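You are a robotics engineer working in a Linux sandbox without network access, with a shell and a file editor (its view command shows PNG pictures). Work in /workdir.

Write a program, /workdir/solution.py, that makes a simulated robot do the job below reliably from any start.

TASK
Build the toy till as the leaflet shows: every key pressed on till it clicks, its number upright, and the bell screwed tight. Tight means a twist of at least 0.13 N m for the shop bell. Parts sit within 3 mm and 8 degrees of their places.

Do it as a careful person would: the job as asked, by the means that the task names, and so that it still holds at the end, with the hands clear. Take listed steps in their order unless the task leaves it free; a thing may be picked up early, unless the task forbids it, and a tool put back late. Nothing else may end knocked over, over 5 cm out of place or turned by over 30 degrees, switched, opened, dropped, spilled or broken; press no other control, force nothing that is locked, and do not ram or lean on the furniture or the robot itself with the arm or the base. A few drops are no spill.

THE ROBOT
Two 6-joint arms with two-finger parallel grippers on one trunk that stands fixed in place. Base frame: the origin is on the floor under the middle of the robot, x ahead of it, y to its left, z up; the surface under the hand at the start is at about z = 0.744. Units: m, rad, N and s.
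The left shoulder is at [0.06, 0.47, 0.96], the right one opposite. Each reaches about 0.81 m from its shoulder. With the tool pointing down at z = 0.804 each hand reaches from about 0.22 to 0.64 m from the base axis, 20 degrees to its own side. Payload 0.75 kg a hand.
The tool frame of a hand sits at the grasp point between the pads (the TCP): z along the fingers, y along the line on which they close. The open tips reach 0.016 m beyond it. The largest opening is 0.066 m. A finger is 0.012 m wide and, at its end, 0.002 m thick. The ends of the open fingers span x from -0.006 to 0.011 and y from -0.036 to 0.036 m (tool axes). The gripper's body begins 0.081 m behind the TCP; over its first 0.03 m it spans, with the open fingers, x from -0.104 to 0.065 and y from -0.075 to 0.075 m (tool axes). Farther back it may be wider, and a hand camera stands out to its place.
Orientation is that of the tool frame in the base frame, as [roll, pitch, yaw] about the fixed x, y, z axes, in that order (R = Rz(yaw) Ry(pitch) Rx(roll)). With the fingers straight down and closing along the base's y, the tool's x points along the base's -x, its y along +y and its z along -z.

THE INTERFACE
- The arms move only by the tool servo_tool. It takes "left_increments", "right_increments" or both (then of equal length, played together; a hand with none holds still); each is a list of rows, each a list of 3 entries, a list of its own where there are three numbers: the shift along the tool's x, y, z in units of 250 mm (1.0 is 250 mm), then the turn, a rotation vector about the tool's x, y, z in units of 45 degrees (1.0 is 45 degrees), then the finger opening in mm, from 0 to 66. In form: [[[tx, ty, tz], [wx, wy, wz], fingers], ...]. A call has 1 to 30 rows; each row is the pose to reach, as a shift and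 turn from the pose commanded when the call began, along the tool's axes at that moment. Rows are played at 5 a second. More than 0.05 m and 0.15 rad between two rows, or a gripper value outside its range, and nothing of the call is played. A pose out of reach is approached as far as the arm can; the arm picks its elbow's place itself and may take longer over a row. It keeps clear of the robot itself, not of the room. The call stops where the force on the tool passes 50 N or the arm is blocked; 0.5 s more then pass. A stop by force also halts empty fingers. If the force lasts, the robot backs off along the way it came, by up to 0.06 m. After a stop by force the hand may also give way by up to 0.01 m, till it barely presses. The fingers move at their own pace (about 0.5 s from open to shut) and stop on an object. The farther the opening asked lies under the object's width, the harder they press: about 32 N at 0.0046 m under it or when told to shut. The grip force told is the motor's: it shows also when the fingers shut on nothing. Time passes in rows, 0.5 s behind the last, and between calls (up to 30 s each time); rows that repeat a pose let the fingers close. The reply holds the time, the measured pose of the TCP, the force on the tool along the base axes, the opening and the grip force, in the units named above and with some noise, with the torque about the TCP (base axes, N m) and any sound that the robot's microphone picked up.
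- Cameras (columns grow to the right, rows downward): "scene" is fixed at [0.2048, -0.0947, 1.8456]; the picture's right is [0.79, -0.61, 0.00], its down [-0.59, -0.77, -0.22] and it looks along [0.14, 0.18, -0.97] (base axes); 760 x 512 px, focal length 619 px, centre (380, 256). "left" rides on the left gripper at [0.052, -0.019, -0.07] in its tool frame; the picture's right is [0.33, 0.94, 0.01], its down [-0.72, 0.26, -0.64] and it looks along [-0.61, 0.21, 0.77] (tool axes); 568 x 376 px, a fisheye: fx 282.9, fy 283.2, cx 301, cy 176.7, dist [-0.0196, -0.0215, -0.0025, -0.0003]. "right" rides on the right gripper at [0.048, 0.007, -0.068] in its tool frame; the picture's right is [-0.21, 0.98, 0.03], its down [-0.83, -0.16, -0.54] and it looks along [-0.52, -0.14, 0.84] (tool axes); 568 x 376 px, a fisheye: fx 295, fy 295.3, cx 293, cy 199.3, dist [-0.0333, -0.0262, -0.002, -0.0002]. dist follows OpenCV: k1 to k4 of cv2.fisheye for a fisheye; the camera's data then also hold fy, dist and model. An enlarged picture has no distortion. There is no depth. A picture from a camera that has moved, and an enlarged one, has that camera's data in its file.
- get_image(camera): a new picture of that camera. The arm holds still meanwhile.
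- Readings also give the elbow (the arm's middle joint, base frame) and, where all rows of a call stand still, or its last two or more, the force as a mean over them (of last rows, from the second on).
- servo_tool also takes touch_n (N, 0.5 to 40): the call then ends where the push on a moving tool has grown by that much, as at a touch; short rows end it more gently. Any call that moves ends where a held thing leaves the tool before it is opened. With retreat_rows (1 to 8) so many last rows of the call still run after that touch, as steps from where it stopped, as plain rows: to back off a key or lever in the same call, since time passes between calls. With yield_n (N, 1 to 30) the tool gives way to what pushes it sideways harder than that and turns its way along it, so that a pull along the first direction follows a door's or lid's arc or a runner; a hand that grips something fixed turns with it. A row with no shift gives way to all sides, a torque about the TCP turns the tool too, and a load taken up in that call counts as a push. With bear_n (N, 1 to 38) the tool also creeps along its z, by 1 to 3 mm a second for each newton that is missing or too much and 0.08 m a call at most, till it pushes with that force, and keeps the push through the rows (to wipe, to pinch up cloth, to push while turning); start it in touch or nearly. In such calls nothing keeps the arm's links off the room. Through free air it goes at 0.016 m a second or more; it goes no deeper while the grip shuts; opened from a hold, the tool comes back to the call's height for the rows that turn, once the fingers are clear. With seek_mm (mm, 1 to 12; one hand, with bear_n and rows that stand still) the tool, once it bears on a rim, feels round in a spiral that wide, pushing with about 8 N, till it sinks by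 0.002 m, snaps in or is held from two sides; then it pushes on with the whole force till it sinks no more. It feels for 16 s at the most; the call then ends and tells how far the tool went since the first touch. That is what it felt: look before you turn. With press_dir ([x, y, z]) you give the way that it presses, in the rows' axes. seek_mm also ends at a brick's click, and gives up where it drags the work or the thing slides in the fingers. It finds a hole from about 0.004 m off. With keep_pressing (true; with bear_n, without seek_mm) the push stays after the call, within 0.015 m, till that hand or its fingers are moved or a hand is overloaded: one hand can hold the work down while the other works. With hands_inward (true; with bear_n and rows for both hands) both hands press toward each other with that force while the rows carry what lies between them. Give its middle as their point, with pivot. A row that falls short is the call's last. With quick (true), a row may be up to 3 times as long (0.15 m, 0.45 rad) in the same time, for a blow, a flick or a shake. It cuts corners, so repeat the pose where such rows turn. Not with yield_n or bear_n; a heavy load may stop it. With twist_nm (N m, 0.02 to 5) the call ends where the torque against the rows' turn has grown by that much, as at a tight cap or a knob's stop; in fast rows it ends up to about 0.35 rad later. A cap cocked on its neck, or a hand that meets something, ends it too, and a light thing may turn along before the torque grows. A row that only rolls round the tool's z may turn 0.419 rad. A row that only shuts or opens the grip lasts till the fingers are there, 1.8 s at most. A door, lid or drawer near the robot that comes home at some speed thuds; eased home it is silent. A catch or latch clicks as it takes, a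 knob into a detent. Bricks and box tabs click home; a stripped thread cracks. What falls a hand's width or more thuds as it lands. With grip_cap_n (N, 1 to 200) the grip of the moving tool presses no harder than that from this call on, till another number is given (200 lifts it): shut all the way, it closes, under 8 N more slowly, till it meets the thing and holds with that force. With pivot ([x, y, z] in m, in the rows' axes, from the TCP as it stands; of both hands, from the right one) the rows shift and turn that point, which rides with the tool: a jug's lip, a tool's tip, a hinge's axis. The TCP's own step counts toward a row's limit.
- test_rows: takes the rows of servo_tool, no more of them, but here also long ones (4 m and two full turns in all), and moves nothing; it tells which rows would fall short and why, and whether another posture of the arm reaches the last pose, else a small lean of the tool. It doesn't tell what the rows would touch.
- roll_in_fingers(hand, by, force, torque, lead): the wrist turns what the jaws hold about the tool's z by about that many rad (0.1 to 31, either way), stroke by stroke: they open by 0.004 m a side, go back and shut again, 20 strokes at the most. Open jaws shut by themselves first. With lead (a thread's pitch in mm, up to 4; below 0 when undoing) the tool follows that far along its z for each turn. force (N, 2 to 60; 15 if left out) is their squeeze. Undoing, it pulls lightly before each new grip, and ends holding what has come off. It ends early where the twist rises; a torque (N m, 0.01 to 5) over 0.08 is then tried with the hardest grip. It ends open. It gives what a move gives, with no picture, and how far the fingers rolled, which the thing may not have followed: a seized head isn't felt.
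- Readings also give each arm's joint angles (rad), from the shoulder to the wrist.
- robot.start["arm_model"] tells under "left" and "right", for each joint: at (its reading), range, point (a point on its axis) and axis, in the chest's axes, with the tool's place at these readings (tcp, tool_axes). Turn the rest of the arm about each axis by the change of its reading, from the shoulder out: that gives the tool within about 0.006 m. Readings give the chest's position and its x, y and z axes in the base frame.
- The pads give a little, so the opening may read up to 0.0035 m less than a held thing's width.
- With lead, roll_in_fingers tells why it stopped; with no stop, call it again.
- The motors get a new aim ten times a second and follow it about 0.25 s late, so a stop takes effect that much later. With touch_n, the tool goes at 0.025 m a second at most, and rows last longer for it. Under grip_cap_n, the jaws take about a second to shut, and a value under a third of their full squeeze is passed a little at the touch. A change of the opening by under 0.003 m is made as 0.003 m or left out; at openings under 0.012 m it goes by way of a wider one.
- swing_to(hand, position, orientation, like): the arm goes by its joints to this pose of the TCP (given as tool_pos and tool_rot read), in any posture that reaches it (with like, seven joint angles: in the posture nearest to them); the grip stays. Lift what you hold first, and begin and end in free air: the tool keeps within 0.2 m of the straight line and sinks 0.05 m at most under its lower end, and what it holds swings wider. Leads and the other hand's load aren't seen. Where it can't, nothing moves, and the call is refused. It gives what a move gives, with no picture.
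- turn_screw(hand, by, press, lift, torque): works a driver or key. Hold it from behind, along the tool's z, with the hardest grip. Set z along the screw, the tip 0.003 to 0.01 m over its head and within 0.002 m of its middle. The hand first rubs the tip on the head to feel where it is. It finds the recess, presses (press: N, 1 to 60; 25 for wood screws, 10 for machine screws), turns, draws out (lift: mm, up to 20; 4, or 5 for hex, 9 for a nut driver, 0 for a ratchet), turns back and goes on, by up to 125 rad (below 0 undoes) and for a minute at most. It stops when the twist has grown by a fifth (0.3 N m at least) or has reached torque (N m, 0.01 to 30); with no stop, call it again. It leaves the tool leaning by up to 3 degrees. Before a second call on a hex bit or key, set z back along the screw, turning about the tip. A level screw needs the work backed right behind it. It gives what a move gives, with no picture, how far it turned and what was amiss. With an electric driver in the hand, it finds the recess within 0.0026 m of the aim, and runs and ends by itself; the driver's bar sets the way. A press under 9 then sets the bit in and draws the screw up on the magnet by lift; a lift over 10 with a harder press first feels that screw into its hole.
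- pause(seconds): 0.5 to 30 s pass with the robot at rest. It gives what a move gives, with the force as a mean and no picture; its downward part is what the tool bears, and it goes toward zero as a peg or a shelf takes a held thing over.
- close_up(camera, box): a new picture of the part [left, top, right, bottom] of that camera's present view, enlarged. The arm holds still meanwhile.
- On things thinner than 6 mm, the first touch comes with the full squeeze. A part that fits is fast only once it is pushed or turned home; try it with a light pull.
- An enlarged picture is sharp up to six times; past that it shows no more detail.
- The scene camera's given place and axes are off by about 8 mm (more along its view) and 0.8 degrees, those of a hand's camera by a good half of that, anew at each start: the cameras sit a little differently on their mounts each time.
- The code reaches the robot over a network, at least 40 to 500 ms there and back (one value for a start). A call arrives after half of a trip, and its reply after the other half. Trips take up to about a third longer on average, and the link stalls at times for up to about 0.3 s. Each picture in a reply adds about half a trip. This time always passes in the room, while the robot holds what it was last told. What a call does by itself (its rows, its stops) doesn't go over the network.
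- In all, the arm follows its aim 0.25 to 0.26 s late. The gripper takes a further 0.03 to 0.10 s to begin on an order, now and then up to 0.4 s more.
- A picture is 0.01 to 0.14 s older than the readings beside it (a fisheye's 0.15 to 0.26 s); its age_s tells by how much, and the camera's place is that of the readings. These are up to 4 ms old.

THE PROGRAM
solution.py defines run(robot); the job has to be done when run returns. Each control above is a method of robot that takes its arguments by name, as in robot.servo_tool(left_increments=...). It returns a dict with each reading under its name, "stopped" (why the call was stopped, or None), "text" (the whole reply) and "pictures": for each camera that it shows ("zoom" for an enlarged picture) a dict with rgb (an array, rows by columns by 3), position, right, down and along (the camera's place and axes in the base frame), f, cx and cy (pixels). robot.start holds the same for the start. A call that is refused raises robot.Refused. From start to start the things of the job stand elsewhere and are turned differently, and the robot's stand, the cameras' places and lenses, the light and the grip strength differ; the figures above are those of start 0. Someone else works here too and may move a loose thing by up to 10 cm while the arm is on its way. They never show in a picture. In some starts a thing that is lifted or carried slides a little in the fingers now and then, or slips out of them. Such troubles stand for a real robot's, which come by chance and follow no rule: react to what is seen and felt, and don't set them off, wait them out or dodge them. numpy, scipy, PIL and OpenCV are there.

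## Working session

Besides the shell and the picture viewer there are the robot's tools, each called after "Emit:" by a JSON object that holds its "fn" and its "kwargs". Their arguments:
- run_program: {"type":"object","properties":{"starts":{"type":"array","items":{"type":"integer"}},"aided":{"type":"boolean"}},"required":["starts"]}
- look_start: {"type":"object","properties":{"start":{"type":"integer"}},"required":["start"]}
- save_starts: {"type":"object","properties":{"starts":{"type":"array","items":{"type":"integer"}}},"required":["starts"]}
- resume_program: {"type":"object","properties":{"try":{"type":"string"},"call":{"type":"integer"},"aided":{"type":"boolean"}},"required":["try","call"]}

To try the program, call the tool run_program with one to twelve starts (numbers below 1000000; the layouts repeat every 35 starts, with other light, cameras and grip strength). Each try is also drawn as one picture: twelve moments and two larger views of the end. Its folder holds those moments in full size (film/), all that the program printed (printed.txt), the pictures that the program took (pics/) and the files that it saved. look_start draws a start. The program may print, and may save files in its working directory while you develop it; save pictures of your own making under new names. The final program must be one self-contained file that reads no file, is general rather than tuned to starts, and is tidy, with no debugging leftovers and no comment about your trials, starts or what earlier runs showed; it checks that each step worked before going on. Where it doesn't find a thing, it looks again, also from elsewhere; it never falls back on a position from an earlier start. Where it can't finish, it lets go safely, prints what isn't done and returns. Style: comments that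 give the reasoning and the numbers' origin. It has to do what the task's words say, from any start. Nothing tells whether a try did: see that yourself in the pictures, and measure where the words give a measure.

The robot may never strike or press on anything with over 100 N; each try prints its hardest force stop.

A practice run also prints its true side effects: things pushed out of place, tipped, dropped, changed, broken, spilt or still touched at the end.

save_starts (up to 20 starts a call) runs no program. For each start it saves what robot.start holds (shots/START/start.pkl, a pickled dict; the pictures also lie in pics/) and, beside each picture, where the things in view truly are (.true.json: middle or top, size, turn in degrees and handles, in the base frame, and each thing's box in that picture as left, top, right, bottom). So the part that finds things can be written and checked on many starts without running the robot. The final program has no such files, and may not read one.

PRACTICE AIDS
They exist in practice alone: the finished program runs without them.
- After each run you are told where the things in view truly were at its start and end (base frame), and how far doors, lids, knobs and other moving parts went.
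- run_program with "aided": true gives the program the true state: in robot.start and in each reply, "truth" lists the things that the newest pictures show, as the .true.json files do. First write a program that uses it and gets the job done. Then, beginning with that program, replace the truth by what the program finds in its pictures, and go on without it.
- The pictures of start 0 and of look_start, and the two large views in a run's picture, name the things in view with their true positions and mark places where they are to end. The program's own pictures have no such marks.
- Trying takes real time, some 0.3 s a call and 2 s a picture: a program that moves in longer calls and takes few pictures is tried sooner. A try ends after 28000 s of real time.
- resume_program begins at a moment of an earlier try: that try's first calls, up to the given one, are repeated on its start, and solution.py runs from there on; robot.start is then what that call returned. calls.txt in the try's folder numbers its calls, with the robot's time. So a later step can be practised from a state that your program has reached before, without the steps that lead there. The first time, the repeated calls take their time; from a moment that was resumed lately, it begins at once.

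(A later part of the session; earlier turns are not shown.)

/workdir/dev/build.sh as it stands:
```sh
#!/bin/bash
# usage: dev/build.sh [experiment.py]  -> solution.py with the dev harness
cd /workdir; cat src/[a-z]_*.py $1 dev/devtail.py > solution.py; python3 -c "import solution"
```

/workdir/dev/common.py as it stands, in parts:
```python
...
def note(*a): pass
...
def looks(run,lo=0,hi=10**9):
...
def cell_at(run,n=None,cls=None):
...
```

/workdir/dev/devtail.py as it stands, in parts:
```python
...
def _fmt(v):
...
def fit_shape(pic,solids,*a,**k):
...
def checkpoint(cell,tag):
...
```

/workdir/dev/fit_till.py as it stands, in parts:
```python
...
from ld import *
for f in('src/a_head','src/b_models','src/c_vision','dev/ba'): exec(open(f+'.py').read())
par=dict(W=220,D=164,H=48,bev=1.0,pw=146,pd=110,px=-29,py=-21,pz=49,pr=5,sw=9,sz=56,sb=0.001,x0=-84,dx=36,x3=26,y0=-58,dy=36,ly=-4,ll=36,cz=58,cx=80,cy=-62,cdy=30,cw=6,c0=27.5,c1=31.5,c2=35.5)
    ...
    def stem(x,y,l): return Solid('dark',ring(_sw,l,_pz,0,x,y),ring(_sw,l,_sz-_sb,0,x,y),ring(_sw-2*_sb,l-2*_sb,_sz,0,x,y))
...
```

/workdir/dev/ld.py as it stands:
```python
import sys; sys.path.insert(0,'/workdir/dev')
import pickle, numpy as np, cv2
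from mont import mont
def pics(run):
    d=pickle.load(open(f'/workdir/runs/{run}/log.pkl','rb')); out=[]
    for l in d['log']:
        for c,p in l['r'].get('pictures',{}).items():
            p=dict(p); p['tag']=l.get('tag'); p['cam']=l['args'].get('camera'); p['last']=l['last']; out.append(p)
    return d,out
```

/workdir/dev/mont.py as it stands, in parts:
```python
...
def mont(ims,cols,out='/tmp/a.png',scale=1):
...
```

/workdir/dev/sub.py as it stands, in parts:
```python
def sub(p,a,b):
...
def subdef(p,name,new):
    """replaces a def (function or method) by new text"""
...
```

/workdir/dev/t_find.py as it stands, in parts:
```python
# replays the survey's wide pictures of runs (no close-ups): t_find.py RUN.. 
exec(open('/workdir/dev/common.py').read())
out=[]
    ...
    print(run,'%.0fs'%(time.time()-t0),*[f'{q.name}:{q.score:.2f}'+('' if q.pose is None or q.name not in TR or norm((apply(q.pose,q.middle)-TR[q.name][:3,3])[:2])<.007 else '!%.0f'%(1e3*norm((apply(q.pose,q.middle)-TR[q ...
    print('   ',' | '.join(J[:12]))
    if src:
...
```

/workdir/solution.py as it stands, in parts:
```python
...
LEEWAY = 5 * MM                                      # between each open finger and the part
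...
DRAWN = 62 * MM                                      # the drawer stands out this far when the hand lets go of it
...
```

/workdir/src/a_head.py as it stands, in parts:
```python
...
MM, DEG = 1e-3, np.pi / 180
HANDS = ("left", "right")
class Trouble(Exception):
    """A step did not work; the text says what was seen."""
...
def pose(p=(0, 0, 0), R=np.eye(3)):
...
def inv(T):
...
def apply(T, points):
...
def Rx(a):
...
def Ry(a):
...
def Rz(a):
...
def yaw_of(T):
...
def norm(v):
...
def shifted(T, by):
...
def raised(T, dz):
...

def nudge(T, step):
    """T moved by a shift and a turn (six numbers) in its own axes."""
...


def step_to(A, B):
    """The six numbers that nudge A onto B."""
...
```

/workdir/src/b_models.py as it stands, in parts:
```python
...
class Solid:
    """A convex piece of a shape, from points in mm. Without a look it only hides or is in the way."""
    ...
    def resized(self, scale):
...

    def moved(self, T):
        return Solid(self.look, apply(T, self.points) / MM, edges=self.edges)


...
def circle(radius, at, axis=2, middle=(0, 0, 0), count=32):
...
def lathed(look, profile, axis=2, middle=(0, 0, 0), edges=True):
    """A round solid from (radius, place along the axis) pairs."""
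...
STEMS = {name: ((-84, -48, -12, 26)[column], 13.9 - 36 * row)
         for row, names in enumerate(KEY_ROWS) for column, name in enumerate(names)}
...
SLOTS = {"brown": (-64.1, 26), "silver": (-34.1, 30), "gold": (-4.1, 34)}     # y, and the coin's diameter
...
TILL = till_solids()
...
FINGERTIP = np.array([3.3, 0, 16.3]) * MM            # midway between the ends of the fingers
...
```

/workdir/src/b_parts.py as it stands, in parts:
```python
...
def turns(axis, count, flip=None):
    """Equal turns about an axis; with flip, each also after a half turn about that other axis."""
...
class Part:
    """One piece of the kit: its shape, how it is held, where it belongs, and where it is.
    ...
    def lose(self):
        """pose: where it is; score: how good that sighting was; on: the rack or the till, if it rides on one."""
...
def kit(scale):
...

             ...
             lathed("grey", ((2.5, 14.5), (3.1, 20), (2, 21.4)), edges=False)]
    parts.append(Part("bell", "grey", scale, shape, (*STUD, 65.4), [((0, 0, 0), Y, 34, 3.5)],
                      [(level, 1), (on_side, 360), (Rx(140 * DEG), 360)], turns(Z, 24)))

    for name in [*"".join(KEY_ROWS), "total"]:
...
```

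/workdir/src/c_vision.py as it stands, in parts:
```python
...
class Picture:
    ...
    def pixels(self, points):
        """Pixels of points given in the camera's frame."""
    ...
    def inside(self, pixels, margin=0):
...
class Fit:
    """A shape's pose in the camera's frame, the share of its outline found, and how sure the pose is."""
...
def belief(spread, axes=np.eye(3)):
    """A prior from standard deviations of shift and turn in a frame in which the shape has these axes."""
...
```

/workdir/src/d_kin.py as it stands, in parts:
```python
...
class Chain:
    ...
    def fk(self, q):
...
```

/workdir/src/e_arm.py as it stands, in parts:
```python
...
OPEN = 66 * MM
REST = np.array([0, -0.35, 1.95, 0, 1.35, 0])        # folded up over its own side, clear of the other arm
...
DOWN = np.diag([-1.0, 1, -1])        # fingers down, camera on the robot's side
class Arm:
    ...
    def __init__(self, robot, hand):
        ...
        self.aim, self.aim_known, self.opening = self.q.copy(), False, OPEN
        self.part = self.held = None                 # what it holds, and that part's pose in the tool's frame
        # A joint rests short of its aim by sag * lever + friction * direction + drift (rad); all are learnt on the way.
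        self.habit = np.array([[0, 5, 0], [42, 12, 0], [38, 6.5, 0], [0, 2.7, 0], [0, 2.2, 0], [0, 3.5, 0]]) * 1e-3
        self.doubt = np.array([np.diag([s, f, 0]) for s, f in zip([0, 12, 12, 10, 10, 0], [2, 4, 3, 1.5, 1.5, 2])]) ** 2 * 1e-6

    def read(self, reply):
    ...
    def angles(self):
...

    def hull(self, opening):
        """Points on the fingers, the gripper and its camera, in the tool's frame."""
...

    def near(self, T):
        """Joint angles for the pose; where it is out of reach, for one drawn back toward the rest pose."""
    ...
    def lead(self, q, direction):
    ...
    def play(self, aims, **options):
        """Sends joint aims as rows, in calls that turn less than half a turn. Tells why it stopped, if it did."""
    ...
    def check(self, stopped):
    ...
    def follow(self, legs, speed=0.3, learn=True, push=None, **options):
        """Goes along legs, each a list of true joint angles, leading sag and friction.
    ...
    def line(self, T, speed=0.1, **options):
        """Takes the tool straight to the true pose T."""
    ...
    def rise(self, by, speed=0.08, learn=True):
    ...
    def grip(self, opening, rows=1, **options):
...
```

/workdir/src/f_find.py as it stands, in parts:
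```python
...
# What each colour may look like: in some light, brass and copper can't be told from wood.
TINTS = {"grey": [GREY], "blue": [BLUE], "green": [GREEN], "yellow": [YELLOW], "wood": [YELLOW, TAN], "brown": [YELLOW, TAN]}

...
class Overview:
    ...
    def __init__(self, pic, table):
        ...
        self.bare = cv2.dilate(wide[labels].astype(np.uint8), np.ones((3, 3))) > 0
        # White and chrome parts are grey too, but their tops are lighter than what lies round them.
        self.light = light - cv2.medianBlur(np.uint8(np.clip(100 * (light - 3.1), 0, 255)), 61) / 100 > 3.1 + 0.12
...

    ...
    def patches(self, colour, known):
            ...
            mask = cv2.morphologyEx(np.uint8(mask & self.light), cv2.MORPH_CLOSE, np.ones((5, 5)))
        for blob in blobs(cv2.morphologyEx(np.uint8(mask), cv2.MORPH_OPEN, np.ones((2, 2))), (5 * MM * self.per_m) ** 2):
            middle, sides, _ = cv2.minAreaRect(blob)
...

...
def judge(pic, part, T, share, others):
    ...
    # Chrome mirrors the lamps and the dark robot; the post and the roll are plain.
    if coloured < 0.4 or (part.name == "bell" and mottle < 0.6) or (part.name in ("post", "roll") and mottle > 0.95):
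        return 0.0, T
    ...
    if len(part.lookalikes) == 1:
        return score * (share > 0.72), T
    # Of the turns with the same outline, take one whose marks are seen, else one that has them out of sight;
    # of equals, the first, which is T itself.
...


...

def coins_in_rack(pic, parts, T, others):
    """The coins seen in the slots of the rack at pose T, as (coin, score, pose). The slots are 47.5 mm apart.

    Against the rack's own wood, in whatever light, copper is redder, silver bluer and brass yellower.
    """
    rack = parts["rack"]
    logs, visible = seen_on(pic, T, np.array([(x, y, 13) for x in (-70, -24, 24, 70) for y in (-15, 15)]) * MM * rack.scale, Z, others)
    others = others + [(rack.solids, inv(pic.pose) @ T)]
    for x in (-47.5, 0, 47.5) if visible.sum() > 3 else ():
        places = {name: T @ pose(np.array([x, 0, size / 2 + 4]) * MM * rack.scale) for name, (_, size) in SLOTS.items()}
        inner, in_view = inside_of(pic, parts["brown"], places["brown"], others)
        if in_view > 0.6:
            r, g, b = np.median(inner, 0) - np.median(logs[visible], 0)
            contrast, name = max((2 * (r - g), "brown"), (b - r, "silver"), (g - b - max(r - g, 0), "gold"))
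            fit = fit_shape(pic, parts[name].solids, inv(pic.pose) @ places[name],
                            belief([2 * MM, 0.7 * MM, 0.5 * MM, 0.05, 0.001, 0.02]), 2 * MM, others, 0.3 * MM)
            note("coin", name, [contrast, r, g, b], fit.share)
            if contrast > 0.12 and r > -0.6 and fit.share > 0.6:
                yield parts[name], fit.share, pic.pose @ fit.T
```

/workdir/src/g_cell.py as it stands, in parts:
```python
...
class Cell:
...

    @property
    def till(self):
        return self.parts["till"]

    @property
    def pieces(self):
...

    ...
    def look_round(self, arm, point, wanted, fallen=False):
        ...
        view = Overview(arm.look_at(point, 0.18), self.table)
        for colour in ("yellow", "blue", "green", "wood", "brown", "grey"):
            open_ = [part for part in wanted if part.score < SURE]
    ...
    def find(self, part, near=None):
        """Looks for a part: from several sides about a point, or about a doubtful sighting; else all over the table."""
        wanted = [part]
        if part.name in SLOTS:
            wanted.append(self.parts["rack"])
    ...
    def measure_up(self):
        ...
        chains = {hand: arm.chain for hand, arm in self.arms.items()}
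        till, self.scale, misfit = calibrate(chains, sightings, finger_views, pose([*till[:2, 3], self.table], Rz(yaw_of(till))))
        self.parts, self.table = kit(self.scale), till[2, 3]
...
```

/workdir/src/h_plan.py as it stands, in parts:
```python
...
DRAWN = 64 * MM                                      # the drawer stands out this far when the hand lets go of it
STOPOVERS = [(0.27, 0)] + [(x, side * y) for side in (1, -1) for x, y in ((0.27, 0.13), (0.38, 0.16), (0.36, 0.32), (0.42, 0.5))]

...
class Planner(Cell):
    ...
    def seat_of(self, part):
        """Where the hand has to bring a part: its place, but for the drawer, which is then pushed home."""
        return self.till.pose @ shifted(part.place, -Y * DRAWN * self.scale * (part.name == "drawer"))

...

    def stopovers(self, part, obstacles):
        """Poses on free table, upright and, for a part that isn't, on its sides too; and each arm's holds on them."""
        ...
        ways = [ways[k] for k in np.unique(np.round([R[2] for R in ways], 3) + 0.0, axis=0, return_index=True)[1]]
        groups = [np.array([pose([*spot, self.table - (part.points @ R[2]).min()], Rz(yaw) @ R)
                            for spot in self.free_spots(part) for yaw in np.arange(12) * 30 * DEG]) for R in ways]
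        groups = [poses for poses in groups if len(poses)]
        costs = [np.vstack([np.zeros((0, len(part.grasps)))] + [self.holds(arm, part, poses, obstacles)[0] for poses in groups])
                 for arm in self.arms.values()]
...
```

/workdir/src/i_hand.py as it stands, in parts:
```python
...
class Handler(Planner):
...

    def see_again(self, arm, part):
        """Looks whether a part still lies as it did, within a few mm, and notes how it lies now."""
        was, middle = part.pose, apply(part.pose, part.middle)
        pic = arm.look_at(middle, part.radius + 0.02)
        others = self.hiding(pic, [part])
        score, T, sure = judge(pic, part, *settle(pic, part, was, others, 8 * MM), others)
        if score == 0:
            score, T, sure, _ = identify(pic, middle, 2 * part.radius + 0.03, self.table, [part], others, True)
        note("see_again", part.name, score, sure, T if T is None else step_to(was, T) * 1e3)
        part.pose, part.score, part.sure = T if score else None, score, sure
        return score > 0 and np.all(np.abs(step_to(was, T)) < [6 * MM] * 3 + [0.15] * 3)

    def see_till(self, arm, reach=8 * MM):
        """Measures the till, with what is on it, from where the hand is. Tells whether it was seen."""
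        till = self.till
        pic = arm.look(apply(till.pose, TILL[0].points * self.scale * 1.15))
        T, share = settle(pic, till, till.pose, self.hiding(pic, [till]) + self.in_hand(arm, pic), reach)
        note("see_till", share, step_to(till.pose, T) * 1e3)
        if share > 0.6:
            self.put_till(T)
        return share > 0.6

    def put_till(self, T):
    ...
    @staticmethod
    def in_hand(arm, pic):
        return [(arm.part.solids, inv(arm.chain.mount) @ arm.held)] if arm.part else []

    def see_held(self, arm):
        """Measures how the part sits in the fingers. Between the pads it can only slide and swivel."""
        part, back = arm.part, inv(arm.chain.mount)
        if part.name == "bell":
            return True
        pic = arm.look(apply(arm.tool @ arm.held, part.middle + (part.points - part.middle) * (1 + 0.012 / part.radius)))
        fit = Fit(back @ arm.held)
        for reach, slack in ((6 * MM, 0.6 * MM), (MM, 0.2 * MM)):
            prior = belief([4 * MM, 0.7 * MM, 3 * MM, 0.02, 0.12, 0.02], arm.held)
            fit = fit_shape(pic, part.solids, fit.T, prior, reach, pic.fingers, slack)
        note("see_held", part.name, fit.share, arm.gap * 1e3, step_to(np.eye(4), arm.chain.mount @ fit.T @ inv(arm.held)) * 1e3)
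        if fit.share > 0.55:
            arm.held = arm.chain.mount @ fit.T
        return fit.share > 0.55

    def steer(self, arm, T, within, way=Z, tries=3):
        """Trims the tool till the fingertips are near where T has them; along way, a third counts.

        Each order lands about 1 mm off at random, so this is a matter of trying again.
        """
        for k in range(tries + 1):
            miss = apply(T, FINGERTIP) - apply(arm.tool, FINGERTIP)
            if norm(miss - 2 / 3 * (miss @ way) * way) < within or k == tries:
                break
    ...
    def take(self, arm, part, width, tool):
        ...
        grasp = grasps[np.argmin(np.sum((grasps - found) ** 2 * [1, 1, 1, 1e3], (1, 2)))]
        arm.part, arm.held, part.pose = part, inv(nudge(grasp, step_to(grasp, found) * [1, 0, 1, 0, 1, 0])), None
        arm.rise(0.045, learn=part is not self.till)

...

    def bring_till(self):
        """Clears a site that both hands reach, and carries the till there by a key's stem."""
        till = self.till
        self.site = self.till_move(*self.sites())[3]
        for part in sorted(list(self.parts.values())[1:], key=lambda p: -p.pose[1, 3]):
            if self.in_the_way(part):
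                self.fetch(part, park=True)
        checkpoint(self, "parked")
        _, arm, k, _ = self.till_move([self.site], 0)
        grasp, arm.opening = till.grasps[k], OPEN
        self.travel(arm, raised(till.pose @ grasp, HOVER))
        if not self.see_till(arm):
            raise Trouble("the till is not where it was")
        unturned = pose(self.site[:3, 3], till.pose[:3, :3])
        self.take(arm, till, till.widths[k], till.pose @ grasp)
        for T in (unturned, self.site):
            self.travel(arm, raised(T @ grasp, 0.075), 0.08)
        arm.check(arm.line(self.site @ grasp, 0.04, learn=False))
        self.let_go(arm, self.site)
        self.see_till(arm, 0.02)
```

```bash
cd /workdir && export OMP_NUM_THREADS=1 && python3 - <<'E'
exec(open('dev/sub.py').read())
subdef('f_find','coins_in_rack','''
def coins_in_rack(pic, parts, T, others):
    """The coins seen in the slots of the rack at pose T, as (coin, score, pose). The slots are 47.5 mm apart.

    Against the rack's own wood, in whatever light, silver is bluer, and copper is redder than brass is.
    """
    def place(name, x):
        return T @ pose(np.array([x, 0, SLOTS[name][1] / 2 + 4]) * MM * rack.scale)

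    rack, steps = parts["rack"], {}
    wood, visible = seen_on(pic, T, np.array([(x, y, 13) for x in (-70, -24, 24, 70) for y in (-15, 15)]) * MM * rack.scale, Z, others)
    others = others + [(rack.solids, inv(pic.pose) @ T)]
    for x in (-47.5, 0, 47.5):
        inner, in_view = inside_of(pic, parts["brown"], place("brown", x), others)
        if in_view > 0.6 and visible.sum() > 3:
            steps[x] = np.median(inner, 0) - np.median(wood[visible], 0)
    redness = {x: r - g - 0.15 * (g - b) for x, (r, g, b) in steps.items() if r > -0.6 and r - b > 0.12}
    names = {x: "silver" for x, (r, g, b) in steps.items() if r > -0.6 and b - r > 0.15}
    names.update({x: "brown" if red > (np.mean([*redness.values()]) if len(redness) == 2 else 0.14) else "gold" for x, red in redness.items()})
    for x, name in names.items():
        fit = fit_shape(pic, parts[name].solids, inv(pic.pose) @ place(name, x),
                        belief([2 * MM, 0.7 * MM, 0.5 * MM, 0.05, 0.001, 0.02]), 2 * MM, others, 0.3 * MM)
        note("coin", name, steps[x], fit.share)
        if fit.share > 0.6:
            yield parts[name], fit.share, pic.pose @ fit.T
''')
sub('f_find','mottle > 0.95','mottle > 0.85')
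sub('g_cell','''        wanted = [part]
''','''        part.lose()
        wanted = [part]
''')
exec(open('/workdir/dev/common.py').read())
out=[]
for run,B in (('010_start30',None),('010_start10',None),('010_start57',None)):
    c=cell_at(run); L=looks(run); W=[p for a,p in zip(L,L[1:]) if norm((a.pose-p.pose)[:3,3])>0.01][-18:]
    b=c.parts['bell']
    class A: look_at=lambda s,*a:p
    for p in W[9:]:
        if b.pose is None: c.comb(A(),Overview(p,c.table),b)
    print(_fmt(b.pose)); k=0
    for p in W:
        u=p.pixels(apply(inv(p.pose),b.pose[:3,3]))
        if p.inside(u,30) and k<3:
            v=Overview(p,c.table); k+=1
            m=np.dstack([v.light,v.bare,v.tints!=GREY]).astype(np.uint8)*200
            out+= [cv2.resize(cv2.getRectSubPix(p.rgb,(120,120),tuple(u)),(200,200)),cv2.resize(cv2.getRectSubPix(m,(120//v.step,)*2,tuple(u/v.step)),(200,200))]
            print([(round(l*1e3),round(norm(px-u))) for px,l in v.patches('grey',[]) if norm(px-u)<50],identify(p,b.pose[:3,3],.03,c.table,[b],p.fingers,False)[0])
mont(out,6)
E
```

```text
<361.0 -299.2 757.5 y-4.2 t0.1>
[(25, 11)] 0.7272727272727273
[(18, 12)] 0.7391304347826086
<646.1 -241.8 759.3 y63.3 t90.0>
[] 0.0
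[] 0.7272727272727273
[] 0.8695652173913043
<297.2 -161.9 755.5 y68.2 t90.0>
[(33, 50), (18, 14)] 0.7333333333333333
[] 0.0
[] 0.0
```

View /tmp/a.png

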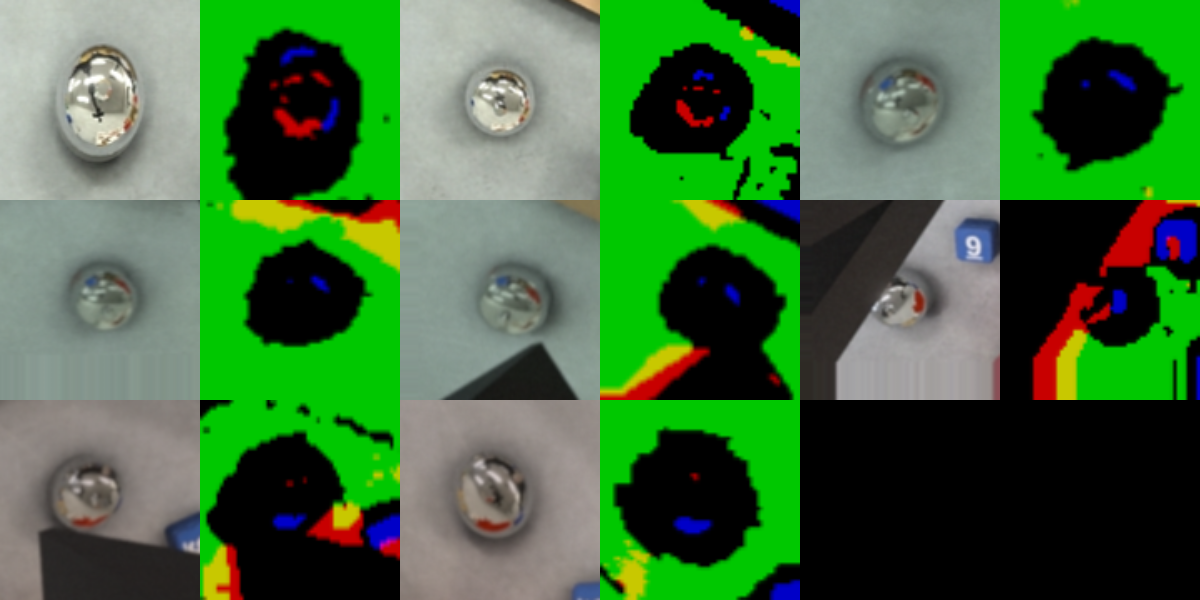

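```bash
cd /workdir && export OMP_NUM_THREADS=1 && python3 - <<'E'
exec(open('dev/sub.py').read())
sub('f_find','TINTS = {"grey": [GREY], "blue": [BLUE], "green": [GREEN], "yellow": [YELLOW], "wood"','TINTS = {"grey": [GREY], "chrome": [GREY], "blue": [BLUE], "green": [GREEN], "yellow": [YELLOW],\n         "wood"')
sub('f_find','''        for blob in blobs(cv2.morphologyEx(np.uint8(mask), cv2.MORPH_OPEN, np.ones((2, 2))), (5 * MM * self.per_m) ** 2):''',
'''        width = 2
        if colour == "chrome":                       # a mirror has any tint and lightness: all that is sure is its size
            mask, width = ~self.bare & ~self.hidden & ~explained & (self.tints != TAN), round(0.024 * self.per_m)
            mask = cv2.morphologyEx(np.uint8(mask), cv2.MORPH_CLOSE, np.ones((7, 7)))
        mask = cv2.morphologyEx(np.uint8(mask), cv2.MORPH_OPEN, cv2.getStructuringElement(cv2.MORPH_ELLIPSE, (width, width)))
        for blob in blobs(mask, (5 * MM * self.per_m) ** 2):''')
sub('f_find','# White and chrome parts are grey too','# White parts are grey too')
sub('b_parts','Part("bell", "grey"','Part("bell", "chrome"')
sub('b_parts','''
                      [(level, 1), (on_side, 360), (Rx(140 * DEG), 360)], turns(Z, 24)))''',''' [(level, 1)], turns(Z, 24)))''')

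# ---------------- handler
subdef('i_hand','see_again','''
    def see_again(self, arm, part):
        """Looks whether a part still lies as it did, within a few mm, and notes how it lies now."""
        was, rack = part.pose, self.parts["rack"]
        if part.on is rack:
            pic = arm.look(apply(rack.pose, rack.points * [1.2, 1.8, 3]))
            others = self.hiding(pic, [rack] + [coin for coin in self.pieces if coin.on is rack])
            T, share = settle(pic, rack.solids, rack.pose, others, 8 * MM)
            if share > 0.6:
                self.put(rack, T)
            score, T = next(((s, P) for coin, s, P in coins_in_rack(pic, self.parts, T, others) if coin is part), (0, None))
        else:
            pic = arm.look_at(apply(was, part.middle), part.radius + 0.02)
            others = self.hiding(pic, [part])
            score, T = judge(pic, part, *settle(pic, part.solids, was, others, 8 * MM), others)
        note("see_again", part.name, score, T if T is None else step_to(was, T) * 1e3)
        if score == 0:
            self.find(part, was[:3, 3])
            return False
        part.pose = T
        return np.all(np.abs(step_to(was, T)) < [6 * MM] * 3 + [0.15] * 3)
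''')
subdef('i_hand','see_till','''
    def built(self):
        """The solids of the till and of the parts on it, in the till's frame."""
        return self.till.solids + [solid.moved(inv(self.till.pose) @ part.pose, part.name in STEMS)
                                   for part in self.pieces if part.on is self.till for solid in part.solids]

    def see_till(self, arm, reach=8 * MM):
        """Measures the till from where the hand is."""
        till = self.till
        pic = arm.look(apply(till.pose, TILL[0].points * self.scale * 1.15))
        others = self.hiding(pic, [till] + [part for part in self.pieces if part.on is till]) + self.in_hand(arm)
        T, share = settle(pic, self.built(), till.pose, others, reach)
        if share < 0.75:
            T, share = max((T, share), settle(pic, self.built(), till.pose, others, 0.025), key=lambda f: f[1])
        note("see_till", share, step_to(till.pose, T) * 1e3)
        if share < 0.6:
            raise Trouble("the till is not seen where it was")
        self.put(till, T)

    def find_till_again(self):
        """Looks for the till from above, wherever about its last place it may now stand."""
        till = self.till
        for spin, arm in itertools.product((0, 60 * DEG), sorted(self.arms.values(), key=lambda a: a.hand != self.busy)):
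            if self.view_from(arm, till.pose[:3, 3], 0.38, spin):
                pic = arm.look_at(till.pose[:3, 3], 0.27)
                T, share = settle(pic, self.built(), till.pose, pic.fingers, 0.012)
                if share < 0.8:
                    fit = find_till(pic, self.table, self.built())
                    if fit.share > share:
                        T, share = settle(pic, self.built(), levelled(pic.pose @ fit.T, self.table), pic.fingers, 8 * MM)
                note("find_till_again", share, T)
                if share > 0.7:
                    return self.put(till, T)
        raise Trouble("the till is not to be seen")
''')
subdef('i_hand','put_till','')
sub('i_hand','def in_hand(arm, pic):','def in_hand(arm):')
sub('b_models','''    def moved(self, T):
        return Solid(self.look, apply(T, self.points) / MM, edges=self.edges)''','''    def moved(self, T, edges=True):
        return Solid(self.look, apply(T, self.points) / MM, edges=self.edges and edges)''')
sub('a_head','''def nudge(T, step):''','''def levelled(T, z):
    """T stood upright at the height z."""
    return pose([*T[:2, 3], z], Rz(yaw_of(T)))


def nudge(T, step):''')
sub('g_cell','pose([*till[:2, 3], self.table], Rz(yaw_of(till)))','levelled(till, self.table)')
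subdef('i_hand','see_held','''
    def see_held(self, arm):
        """Measures how the part sits in the fingers. Between the pads it can only slide and swivel."""
        part, back = arm.part, inv(arm.chain.mount)
        if not arm.holding:
            raise Trouble(f"the {part} has slipped out of the fingers")
        if part.name == "bell":                      # it mirrors the fingers, and shows no outline between them
            return
        pic = arm.look(apply(arm.tool @ arm.held, part.middle + (part.points - part.middle) * (1 + 0.012 / part.radius)))
        best = Fit(None)
        for swivel in (0, -0.25, 0.25, -0.5, 0.5):
            held = pose(FINGERTIP - Ry(swivel) @ FINGERTIP, Ry(swivel)) @ arm.held
            fit = Fit(back @ held)
            for reach, slack in ((6 * MM, 0.6 * MM), (MM, 0.2 * MM)):
                fit = fit_shape(pic, part.solids, fit.T, belief([4 * MM, 0.7 * MM, 3 * MM, 0.02, 0.12, 0.02], held), reach, pic.fingers, slack)
            if fit.share > best.share + 0.08:
                best = fit
            if best.share > 0.75:
                break
        note("see_held", part.name, best.share, arm.gap * 1e3, best.share and step_to(np.eye(4), arm.chain.mount @ best.T @ inv(arm.held)) * 1e3)
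        if best.share > 0.55:
            arm.held = arm.chain.mount @ best.T
''')
sub('e_arm','''        self.part = self.held = None                 # what it holds, and that part's pose in the tool's frame
''','''        self.part = self.held = None                 # what it holds, and that part's pose in the tool's frame
        self.span = 0.0                              # the fingers' gap when they took it
''')
sub('e_arm','''    def hull(self, opening):''','''    @property
    def holding(self):
        return self.part is not None and self.gap > self.span / 2

    def hull(self, opening):''')
sub('i_hand','''        arm.part, arm.held, part.pose = part, inv(nudge(grasp, step_to(grasp, found) * [1, 0, 1, 0, 1, 0])), None
''','''        arm.part, arm.held, arm.span = part, inv(nudge(grasp, step_to(grasp, found) * [1, 0, 1, 0, 1, 0])), arm.gap
        part.pose = part.on = None
''')
subdef('i_hand','fetch','''
    def put_aside(self, arm):
        """Lays the held part on free table: upright if the hand can, else as it hangs in the fingers."""
        part, grasp = arm.part, (inv(arm.held)[None], np.array([arm.gap]))
        obstacles = self.obstacles(part, 10.0)
        for R in (part.rests[0][0][:3, :3], (arm.tool @ arm.held)[:3, :3]):
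            poses = self.lying(part, R)
            cost = self.holds(arm, part, poses, obstacles, grasps=grasp)[0][:, 0] if len(poses) else [np.inf]
            if np.isfinite(np.min(cost)):
                return self.set_down(arm, poses[np.argmin(cost)])
        raise Trouble(f"there is no place to lay the {part} down")

    def fetch(self, part, park=False):
        """Gets the part into a hand that can seat it; or, to park it, onto free table."""
        for _ in range(8):
            arm, width, tool, stopover = self.plan(part, park)
            grasp, arm.opening = inv(part.pose) @ tool, OPEN
            self.travel(arm, raised(tool, HOVER))
            if self.see_again(arm, part):
                self.take(arm, part, width, part.pose @ grasp)
                self.see_held(arm)
                if stopover is None:
                    return arm
                self.set_down(arm, stopover)
                if park:
                    arm.grip(OPEN)
                    self.see_again(arm, part)
                    return arm
        raise Trouble(f"the {part} could not be taken")
''')
subdef('i_hand','bring_till','''
    def bring_till(self):
        """Clears a site that both hands reach, and carries the till there by a key's stem."""
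        till = self.till
        if self.site is None:
            self.site = self.till_move(*self.sites())[3]
        for part in sorted(self.pieces, key=lambda p: -p.pose[1, 3]):
            if self.in_the_way(part):
                self.fetch(part, park=True)
        checkpoint(self, "parked")
        cost, arm, k, _ = self.till_move([self.site], 0)
        if np.isinf(cost):
            self.site = None
            raise Trouble("no hand can carry the till")
        grasp, arm.opening = till.grasps[k], OPEN
        self.travel(arm, raised(till.pose @ grasp, HOVER))
        self.see_till(arm)
        unturned, swept = pose(self.site[:3, 3], till.pose[:3, :3]), [apply(T, circle(till.radius, 0)) for T in (till.pose, self.site)]
        passed = np.maximum(self.heights([till]), self.clutter)[stamp(np.zeros(GRID, np.uint8), np.vstack(swept), 1) > 0]
        lift = np.clip(passed.max() - self.table + 0.025, 0.04, 0.085)
        self.take(arm, till, till.widths[k], till.pose @ grasp)
        for T in (unturned, self.site):
            self.travel(arm, raised(T @ grasp, lift), 0.08)
        arm.check(arm.line(self.site @ grasp, 0.04, learn=False))
        self.let_go(arm, self.site)
        arm.grip(OPEN)
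        self.see_till(arm, 0.02)
        if np.any(np.abs(step_to(self.site, till.pose)) > [0.015] * 3 + [0.15] * 3):
            raise Trouble("the till has not come to its site")

    def recover(self):
        """After a trouble: empties the hands, draws them up, and finds out anew where the things are."""
        dropped = {}
        for arm in sorted(self.arms.values(), key=lambda a: a.hand != self.busy):
            part = arm.part
            if part is self.till:
                T = levelled(arm.tool @ arm.held, self.table)
                if arm.holding:
                    arm.follow([[arm.near(T @ inv(arm.held))]], 0.04, False)
                self.let_go(arm, T)
            elif arm.holding:
                self.withdraw(arm)
                self.see_held(arm)
                self.put_aside(arm)
            elif arm.hand == self.busy:
                if part:
                    dropped[part], arm.part = arm.tool[:3, 3], None
                arm.grip(max(arm.opening, arm.gap + LEEWAY))
                arm.rise(HOVER * (arm.tool[2, 3] < self.table + 0.2))
        self.find_till_again()
        for part in self.pieces:
            if part.pose is None:
                self.find(part, dropped.get(part, self.till.pose[:3, 3]))

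    def withdraw(self, arm):
        """Draws the held part out of its seat, if it is in it."""
        x, y, z = (inv(self.seat_of(arm.part)) @ arm.tool @ arm.held)[:3, 3]
        if arm.part.name == "drawer" and abs(x) < 0.02 and y > -0.07 and z < 0.01:
            arm.check(arm.line(shifted(arm.tool, (-0.075 - y) * self.till.pose[:3, 1]), 0.04, learn=False))
        arm.rise(0.03)
''')
sub('h_plan','''    def stopovers(self, part, obstacles):''','''    def lying(self, part, R):
        """Poses on the free spots, in each of twelve yaws, of the part turned by R."""
        return np.array([pose([*spot, self.table - (part.points @ R[2]).min()], Rz(yaw) @ R)
                         for spot in self.free_spots(part) for yaw in np.arange(12) * 30 * DEG])

    def stopovers(self, part, obstacles):''')
sub('h_plan','''        groups = [np.array([pose([*spot, self.table - (part.points @ R[2]).min()], Rz(yaw) @ R)
                            for spot in self.free_spots(part) for yaw in np.arange(12) * 30 * DEG]) for R in ways]
        groups = [poses for poses in groups if len(poses)]
''','''        groups = [poses for poses in (self.lying(part, R) for R in ways) if len(poses)]
''')
E
cat > src/j_build.py <<'E'


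# ---------------------------------------------------------------- building

# How far (mm) each part goes from its first touch to where the hand leaves it.
DEPTHS = {**dict.fromkeys(STEMS, 10.2), **dict.fromkeys(SLOTS, 11.5), "drawer": 50, "bell": 7.6, "roll": 25, "post": 13, "display": 15.5}
PRESSES = (10, 18, 27, 36)                           # N; push fits need up to 32
HOME = 1.6 * MM                                      # a part that stands out less is in place: about half of the 3 mm allowed
WOUND = -2.7                                         # a stroke on the bell turns the wrist from here to the opposite angle
TIGHT = 0.13 + 0.07                                  # the twist asked for, and a margin for the noise of its reading
DOME = lathed("grey", [(17.3 * np.cos(a), 5.5 + 9.3 * np.sin(a)) for a in np.linspace(0, 1.4, 6)])


class Builder(Handler):
    """The leaflet's steps."""

    def way_out(self, part):
        return self.till.pose[:3, :3] @ (-Y if part.name == "drawer" else Z)

    def standing_out(self, arm):
        """How far the held part is out of its seat."""
        return (arm.tool @ arm.held - self.seat_of(arm.part))[:3, 3] @ self.way_out(arm.part)

    def seat_tool(self, arm, out=0.0):
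        """The tool's pose with the held part so far out of its seat. The drawer is aimed at the middle of its 2.5 mm of headroom."""
        tool = self.tool_for(arm, self.seat_of(arm.part), True)
        return shifted(tool, out * self.way_out(arm.part) + Z * 1.2 * MM * (arm.part.name == "drawer" and out > 0.03))

    def line_up(self, arm, depth, offset):
        """Brings the held part to 3 mm before its seat, measuring both with the one camera."""
        self.see_till(arm)
        self.see_held(arm)
        arm.check(arm.line(shifted(self.seat_tool(arm, depth + 3.5 * MM), offset), 0.05))
        self.see_till(arm, 2 * MM)
        self.steer(arm, shifted(self.seat_tool(arm, depth + 3 * MM), offset), 0.9 * MM, self.way_out(arm.part), 4)

    def slide_in(self, arm, force):
        """Moves the held part into its seat and presses with this force. Tells how far it still stands out."""
        arm.check(arm.line(self.seat_tool(arm), 0.02, push=-force * self.way_out(arm.part)))
        note("slide_in", arm.part.name, force, inv(self.seat_of(arm.part)) @ arm.tool @ arm.held)
        return self.standing_out(arm)

    def feed_drawer(self, arm, depth):
        """Slides the drawer in by stages. Where it catches, the light till goes along, and the camera sees that."""
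        for out in (depth - 9 * MM, 0.02, 0):
            arm.check(arm.line(self.seat_tool(arm, out), 0.025, learn=False))
            self.see_till(arm, 0.012)
            self.see_held(arm)
            note("feed", inv(self.seat_of(arm.part)) @ arm.tool @ arm.held)
            if self.standing_out(arm) > out + (4 * MM if out > 0.03 else 0.012):
                break
        return self.standing_out(arm)

    def enter(self, arm):
        """Gets the held part at least half way into its seat. Where it meets the rim, aims again, at last a little to each side."""
        part = arm.part
        depth = DEPTHS[part.name] * MM * self.scale
        self.travel(arm, self.seat_tool(arm, depth + 0.022))
        for a, b in [(0, 0)] * 3 + [(0, 1), (0, -1), (1, 0), (-1, 0)]:
            self.line_up(arm, depth, self.till.pose[:3, :3] @ (a * X + b * (Z if part.name == "drawer" else Y)) * 1.5 * MM)
            if (self.feed_drawer(arm, depth) if part.name == "drawer" else self.slide_in(arm, 2)) < depth / 2:
                return
            arm.check(arm.line(shifted(arm.tool, (depth + 0.015 - self.standing_out(arm)) * self.way_out(part)), 0.05))
        raise Trouble(f"the {part} doesn't go into its seat")

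    def place(self, part):
        """Takes a part to its seat, presses it in if it is a push fit, and lets go."""
        arm = self.fetch(part)
        checkpoint(self, "held " + part.name)
        arm.heard = ""
        self.enter(arm)
        for force in PRESSES if part.name in (*STEMS, "post", "display") else ():
            if "snap" in arm.heard or (self.slide_in(arm, force) < MM and part.name not in STEMS):
                break
        part.clicked = "snap" in arm.heard
        part.on = self.till
        self.let_go(arm, self.seat_of(part), 3 * MM)
        arm.grip(OPEN)

    def proud(self, arm, part):
        """How far a part on the till stands out of its place, the one way in which its seat leaves it free; None if it isn't seen."""
        self.see_till(arm)
        place, way = self.till.pose @ part.place, self.way_out(part)
        pic = arm.look_at(apply(part.pose, part.middle), part.radius + 0.02)
        solids, others, outs = part.solids, self.hiding(pic, [part]), (0, 3, 6, 10)
        if part.name == "bell":                      # its skirt mirrors the deck, so only the dome shows
            solids, outs = [DOME.resized(self.scale)], (0, 2, 4, 6, 8)
        if part.name == "drawer":                    # and of the shut drawer, only the knob
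            solids, outs = part.solids[3:4], range(0, 90, 4)
        spread = 4 * MM * np.abs(way @ place[:3, :3]) + 0.3 * MM + X * 1.5 * MM * (part.name in ("roll", "drawer"))
        fit = max((fit_shape(pic, solids, inv(pic.pose) @ shifted(place, out * MM * way), belief([*spread, 0.02, 0.02, 0.03]),
                             0.7 * MM, others, 0.3 * MM) for out in outs), key=lambda f: f.share)
        note("proud", part.name, fit.share, inv(place) @ pic.pose @ fit.T)
        if fit.share < 0.7:
            return None
        part.pose = pic.pose @ fit.T
        return (part.pose - place)[:3, 3] @ way

    def measure(self, part):
        """proud, from where the hand is or else from other sides. A part that none of them shows has left its seat."""
        arm = self.arms[self.busy]
        out = self.proud(arm, part)
        for spin, side in ((0, 0), (70, 20), (-70, -20), (150, 0)):
            point = apply(part.pose, part.middle - Y * 0.06 * (part.name == "drawer"))
            arm = self.nearest_arm(point)
            if out is None and self.view_from(arm, point, 0.22, spin * DEG, side * DEG, 20 * DEG):
                out = self.proud(arm, part)
        if out is None:
            part.lose()
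            raise Trouble(f"the {part} is not seen in its seat")
        return out

    def poke(self, part, point, poses):
        """The arm, and its tool's pose in the part's frame, that best has shut fingertips at a point of the part."""
        turned = [Rx(a * DEG) @ Ry(b * DEG) @ Rz(c * 90 * DEG) @ DOWN for a in range(-24, 33, 8) for b in range(-24, 25, 8) for c in range(4)]
        tools = np.array([pose(np.array(point) * MM * self.scale - R @ FINGERTIP, R) for R in turned])
        costs = np.array([self.holds(arm, part, np.array(poses), self.obstacles(part), True, (tools, np.full(len(tools), -LEEWAY)))[0].sum(0)
                          for arm in self.arms.values()])
        k, best = np.unravel_index(costs.argmin(), costs.shape)
        note("poke", HANDS[k], costs.min(), tools[best])
        if np.isinf(costs.min()):
            raise Trouble(f"no hand reaches the {part}")
        arm = self.arms[HANDS[k]]
        return arm, inv(poses[0]) @ self.holds(arm, part, poses[0][None], [], True, (tools[best][None], np.zeros(1)))[1][0, 0]

    def push_home(self, part, force):
        """Pushes with shut fingertips: on the drawer's knob till the till itself gives way by some mm; else on the part's top."""
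        drawer = part.name == "drawer"
        point = (0, -82, 12) if drawer else (0, 0, part.points[:, 2].max() / MM / self.scale)
        arm, tool = self.poke(part, point, [part.pose, self.till.pose @ part.place])
        before = 0.012 * self.way_out(part)
        arm.opening, arm.heard = OPEN, ""
        self.travel(arm, shifted(part.pose @ tool, before + 0.04 * Z))
        self.see_till(arm)
        arm.grip(0)
        arm.check(arm.line(shifted(part.pose @ tool, before), 0.06))
        home = self.till.pose @ part.place @ tool
        if drawer:
            arm.check(arm.line(shifted(home, -0.4 * before), 0.03, learn=False))
        else:
            arm.check(arm.line(home, 0.02, push=-force * Z))
        part.clicked |= "snap" in arm.heard
        arm.check(arm.line(shifted(arm.tool, before), 0.05))
        arm.rise(HOVER)
        arm.grip(OPEN)

    @staticmethod
    def bear(arm, force):
        """Presses down with about this force from where the tool is; with 0, rests there."""
        beyond = arm.beyond(-force * Z)
        arm.check(arm.play([arm.q + arm.lead(arm.q, np.clip(beyond / 0.002, -1, 1)) + beyond] * 2))

    @staticmethod
    def twist(arm, by, step, **options):
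        """Rolls the wrist clockwise, so much a row. Tells why it was stopped, if it was, and the twist then read."""
        stopped = arm.play([arm.aim + np.eye(6)[5] * angle for angle in np.r_[np.arange(step, by, step), by, by]], **options)
        return stopped, arm.reply[arm.hand + "_wrist_torque"][2]

    def stroke(self, arm, idle):
        """Turns the gripped bell through the wrist's range, noting the idle twists. Tells whether it met its seat."""
        self.bear(arm, 4)
        for _ in range(6):
            stopped, twist = self.twist(arm, -WOUND / 3, 0.1, twist_nm=0.12)
            if stopped or twist > np.median(idle) + 0.16:
                return True
            idle.append(twist)
        return False

    def tighten(self, arm, idle):
        """Twists the seated bell on by small steps, bearing down so that the till's feet hold. Tells the twist reached."""
        self.bear(arm, 12)
        most = 0.0
        for _ in range(16):
            twists = [self.twist(arm, 0.016, 0.008)[1]] + [self.robot.pause(seconds=0.5)[arm.hand + "_wrist_torque"][2] for _ in range(2)]
            most = max(most, np.mean(twists) - idle)
            note("tighten", twists, idle)
            if most > TIGHT:
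                break
        return most

    def screw_bell(self, bell):
        """Screws the bell down, stroke by stroke. The twist read while it runs freely is the wrist's own friction."""
        self.measure(bell)
        costs, tools = zip(*[self.holds(arm, bell, bell.pose[None], [], True) for arm in self.arms.values()])
        k, _, best = np.unravel_index(np.argmin(costs), np.shape(costs))
        if np.isinf(np.min(costs)):
            raise Trouble("no hand reaches the bell")
        arm, grasp, idle = self.arms[HANDS[k]], inv(bell.pose) @ tools[k][0, best], [0.1]

        def wound_back(height):
            upright = levelled(self.till.pose @ bell.place, (self.till.pose @ bell.place)[2, 3] + height)
            return arm.chain.fk(np.r_[arm.near(upright @ grasp)[:5], WOUND])

        arm.opening = bell.widths[0] + 0.014
        self.travel(arm, wound_back(0.03))
        for _ in range(12):                          # the thread has four turns, which take five strokes
            height = self.proud(arm, bell)
            if height is None:
                raise Trouble("the bell is not seen on its stud")
            arm.check(arm.line(wound_back(height), 0.05))
            self.steer(arm, wound_back(height), 0.8 * MM)
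            arm.check(arm.grip(0, 2))
            twist = self.stroke(arm, idle) and self.tighten(arm, np.median(idle))
            self.bear(arm, 0)
            arm.grip(bell.widths[0] + 0.014, 2)
            if twist > TIGHT:
                arm.rise(HOVER)
                if self.measure(bell) > HOME:
                    raise Trouble("the bell binds before it is down")
                bell.clicked = True
                return print(f"bell: tightened with {twist:.2f} N m")
            if not arm.aim_known:
                arm.rise(0.03)
                self.travel(arm, wound_back(0.03))
            arm.check(arm.follow([[np.r_[arm.angles[:5], WOUND]]]))
        raise Trouble("the bell doesn't get tight")

    def fit(self, part):
        """One step of the leaflet, from whatever state an earlier attempt has left."""
        if part.on is not self.till:
            self.place(part)
        if part.name == "bell" and not part.clicked:
            self.screw_bell(part)
        for force in (*PRESSES[1:], None):
            out = self.measure(part)
            if abs(out) < HOME and (part.clicked or part.name not in STEMS):
                return
            if force:
                self.push_home(part, force if part.name in (*STEMS, "post", "display") else 3)
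        raise Trouble(f"the {part} " + (f"stands out by {out / MM:.1f} mm" if abs(out) > HOME else "has not clicked"))

    def persist(self, step, *arguments):
        """Does a step; after a trouble, sorts things out and tries again."""
        for attempt in range(7):
            try:
                if attempt:
                    self.recover()
                return step(*arguments)
            except (Trouble, self.robot.Refused) as trouble:
                note("TROUBLE", trouble)
                print(trouble)
        raise Trouble("that step failed seven times")

    def build(self):
        self.measure_up()
        self.survey()
        self.persist(self.bring_till)
        for part in self.pieces:
            checkpoint(self, "before " + part.name)
            self.persist(self.fit, part)
            part.done = True

    def retire(self):
        """Lays down what is still held, and folds both arms away."""
        for arm in sorted(self.arms.values(), key=lambda a: a.hand != self.busy):
            try:
                if arm.part:
                    self.recover()
                if arm.hand == self.busy:
                    arm.grip(max(arm.opening, arm.gap + LEEWAY))
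                    self.travel(arm, arm.chain.fk(REST))
            except (Trouble, self.robot.Refused) as trouble:
                print(trouble)


def run(robot):
    builder = Builder(robot)
    try:
        builder.build()
        print("The till is built.")
    except (Trouble, robot.Refused) as trouble:
        print(f"Stopped: {trouble}. Not done:", ", ".join(str(part) for part in builder.pieces if not part.done) or "all of it")
    finally:
        builder.retire()
E
python3 - <<'E'
exec(open('/workdir/dev/sub.py').read())
sub('h_plan','''but for the drawer, which is then pushed home."""
        return self.till.pose @ shifted(part.place, -Y * DRAWN * self.scale * (part.name == "drawer"))''','''but for the drawer and the bell, which have a way to go from there."""
        return self.till.pose @ shifted(part.place, {"drawer": -Y * DRAWN, "bell": Z * THREAD}.get(part.name, 0) * self.scale)''')
sub('h_plan','STOPOVERS =','THREAD = 5 * MM                                      # the bell stands this high before it is screwed\nSTOPOVERS =')
E
python3 dev/t_find.py 010_44 010_50 010_57 010_30 010_10 010_40 | grep till; dev/build.sh; cat > dev/n.sh <<'E'
#!/bin/bash
# dev/n.sh RUN [lo hi] : with a range all notes, else a digest
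for f in /workdir/runs/${1/_/_start}*/notes.txt; do
[ -n "$2" ] && [[ $f != */${1/_/_start}/* ]] && continue
if [ -n "$2" ]; then awk -v a=$2 -v b=$3 '{n=substr($1,2)+0; if(n>=a&&n<=b)print}' $f | grep -v -e judge -e CHECKP | cut -c1-200 | sed 's/ [0-9]*s / /; s/-0 /0 /g'
else echo "== $(basename $(dirname $f))"; python3 /workdir/dev/digest.py $f; fi; done
E
cat > dev/digest.py <<'E'
import sys,re,collections
L=open(sys.argv[1]).read().split('\n'); tries=collections.Counter(); pr={}; out=[]; picks=0
for i,l in enumerate(L):
    w=l.split()
    if len(w)<3 or w[0][0]!='#': continue
    k=w[2]
    if k=='slide_in' and w[4]=='2': tries[w[3]]+=1
    if k=='feed': tries['drawer']+=1
    if k=='grip': picks+=1
    if k=='proud': pr[w[3]]=w[6] if w[3]=='drawer' else w[7]
    if k=='see_held':
        v=[abs(float(x)) for x in re.findall(r'-?[\d.]+(?:e\+\d+)?',l.split('[')[1])] if '[' in l else [0]*6
        if float(w[4])<0.6 or max(v[:3])>3 or max(v[3:])>120: out.append(l)
    if k in('TROUBLE','find','find_till_again') or k=='REPLY' and not re.search(r'\[heard: snap\]|torque grew',l) or k=='poke' and 'bell' in pr: out.append(l)
    if k=='Traceback':
        j=i+1
        while L[j].startswith(' '): j+=1
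        out.append(w[0]+' EXC '+' < '.join(x.split(', ',1)[1] for x in L[i:j][::-1] if 'File' in x)[:120]+L[j][:120])
print('\n'.join(re.sub(r' \d+s +',' ',l,1)[:250 if 'EXC' in l else 130] for l in out[:30]))
print('picks',picks,'| tries',*[f'{k}:{v}' for k,v in tries.items() if v>(3 if k=='drawer' else 1)],'| proud',*[f'{k}:{v}' for k,v in pr.items()])
E
```

```text
010_start44 6s till:1.00 rack:0.93 drawer:0.87 bell:0.00 7:0.93 8:0.95!8 9:0.87 4:0.97 5:0.97 6:0.91 1:0.94!9 2:0.95 3:0.88 0:0.95 total:0.81 brown:0.93 silver:1.00 gold:1.00 roll:1.00 post:0.78!474 display:1.00
010_start50 5s till:1.00 rack:0.88 drawer:0.88 bell:0.00 7:0.95 8:0.92 9:0.91 4:0.71 5:0.95 6:0.89 1:0.82 2:0.96 3:0.94 0:0.88 total:0.86 brown:0.88 silver:1.00 gold:1.00 roll:1.00 post:0.90 display:1.00
010_start57 9s till:1.00 rack:0.00 drawer:0.75 bell:0.00 7:0.95 8:0.93 9:0.91 4:0.93 5:0.96 6:0.91 1:0.94 2:0.83 3:0.00 0:0.67 total:0.83 brown:0.00 silver:1.00 gold:0.89 roll:0.90 post:0.00 display:1.00
010_start30 7s till:1.00 rack:1.00 drawer:0.84 bell:0.00 7:0.92 8:0.91 9:0.91 4:0.92 5:0.85 6:0.82 1:0.91 2:0.94 3:0.96 0:0.93 total:0.80 brown:1.00 silver:1.00 gold:1.00 roll:1.00 post:0.90 display:0.78
010_start10 9s till:1.00 rack:0.93 drawer:0.76 bell:0.00 7:0.98 8:0.85 9:0.92 4:0.88 5:0.80 6:0.91 1:0.77 2:0.68 3:0.78 0:0.95 total:0.83 brown:0.93 silver:1.00 gold:1.00 roll:0.91 post:0.97 display:0.98
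010_start40 6s till:1.00 rack:1.00 drawer:0.76 bell:0.00 7:0.95 8:0.95 9:0.94 4:0.82 5:0.96 6:0.87 1:0.91 2:0.79 3:0.82 0:0.76 total:0.80 brown:1.00 silver:1.00 gold:1.00 roll:1.00 post:0.96 display:1.00
```

```bash
cd /workdir && export OMP_NUM_THREADS=1 && python3 - <<'E'
exec(open('/workdir/dev/sub.py').read())
sub('g_cell','"brown", "grey"):','"brown", "grey", "chrome"):')
sub('f_find','''        return score * (share > 0.72), T
''','''        return score * share * (share > 0.72), T     # with no marks to go by, the outline counts twice
''')
sub('/workdir/dev/t_find.py',"    print('   ',","    print('till',_fmt(c.parts['post'].pose),_fmt(c.parts['bell'].pose))\n    print('   ',")
E
python3 dev/t_find.py 010_44 010_50 010_57 010_30 010_10 010_40 | grep till | sed 's/ 7:.*roll/ roll/'; dev/build.sh
```

```text
010_start44 6s till:1.00 rack:0.93 drawer:0.76 bell:0.77 roll:1.00 post:0.90 display:1.00
till <703.8 -176.2 780.8 y-1.4 t0.1> <396.3 -160.5 753.7 y-7.0 t0.0>
010_start50 6s till:1.00 rack:0.88 drawer:0.87 bell:0.93 roll:1.00 post:0.82 display:1.00
till <686.2 141.3 765.4 y50.5 t0.4> <631.4 -402.6 740.6 y3.8 t0.0>
010_start57 10s till:1.00 rack:0.00 drawer:0.88 bell:0.00 roll:0.82 post:0.00 display:1.00
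till None None
010_start30 8s till:1.00 rack:1.00 drawer:0.85 bell:0.57 roll:1.00 post:0.82 display:0.78
till <461.7 -393.4 780.6 y-20.9 t0.2> <364.3 -299.7 755.1 y5.3 t0.1>
010_start10 10s till:1.00 rack:0.93 drawer:0.98 bell:0.76 roll:0.82 post:0.93 display:0.98
till <568.1 -423.2 775.9 y78.3 t0.3> <649.1 -237.0 749.0 y2.2 t0.0>
010_start40 7s till:1.00 rack:1.00 drawer:0.76 bell:1.00 roll:1.00 post:0.91 display:1.00
till <575.6 -249.2 778.1 y28.1 t0.2> <561.1 -315.2 753.2 y5.0 t0.1>
```

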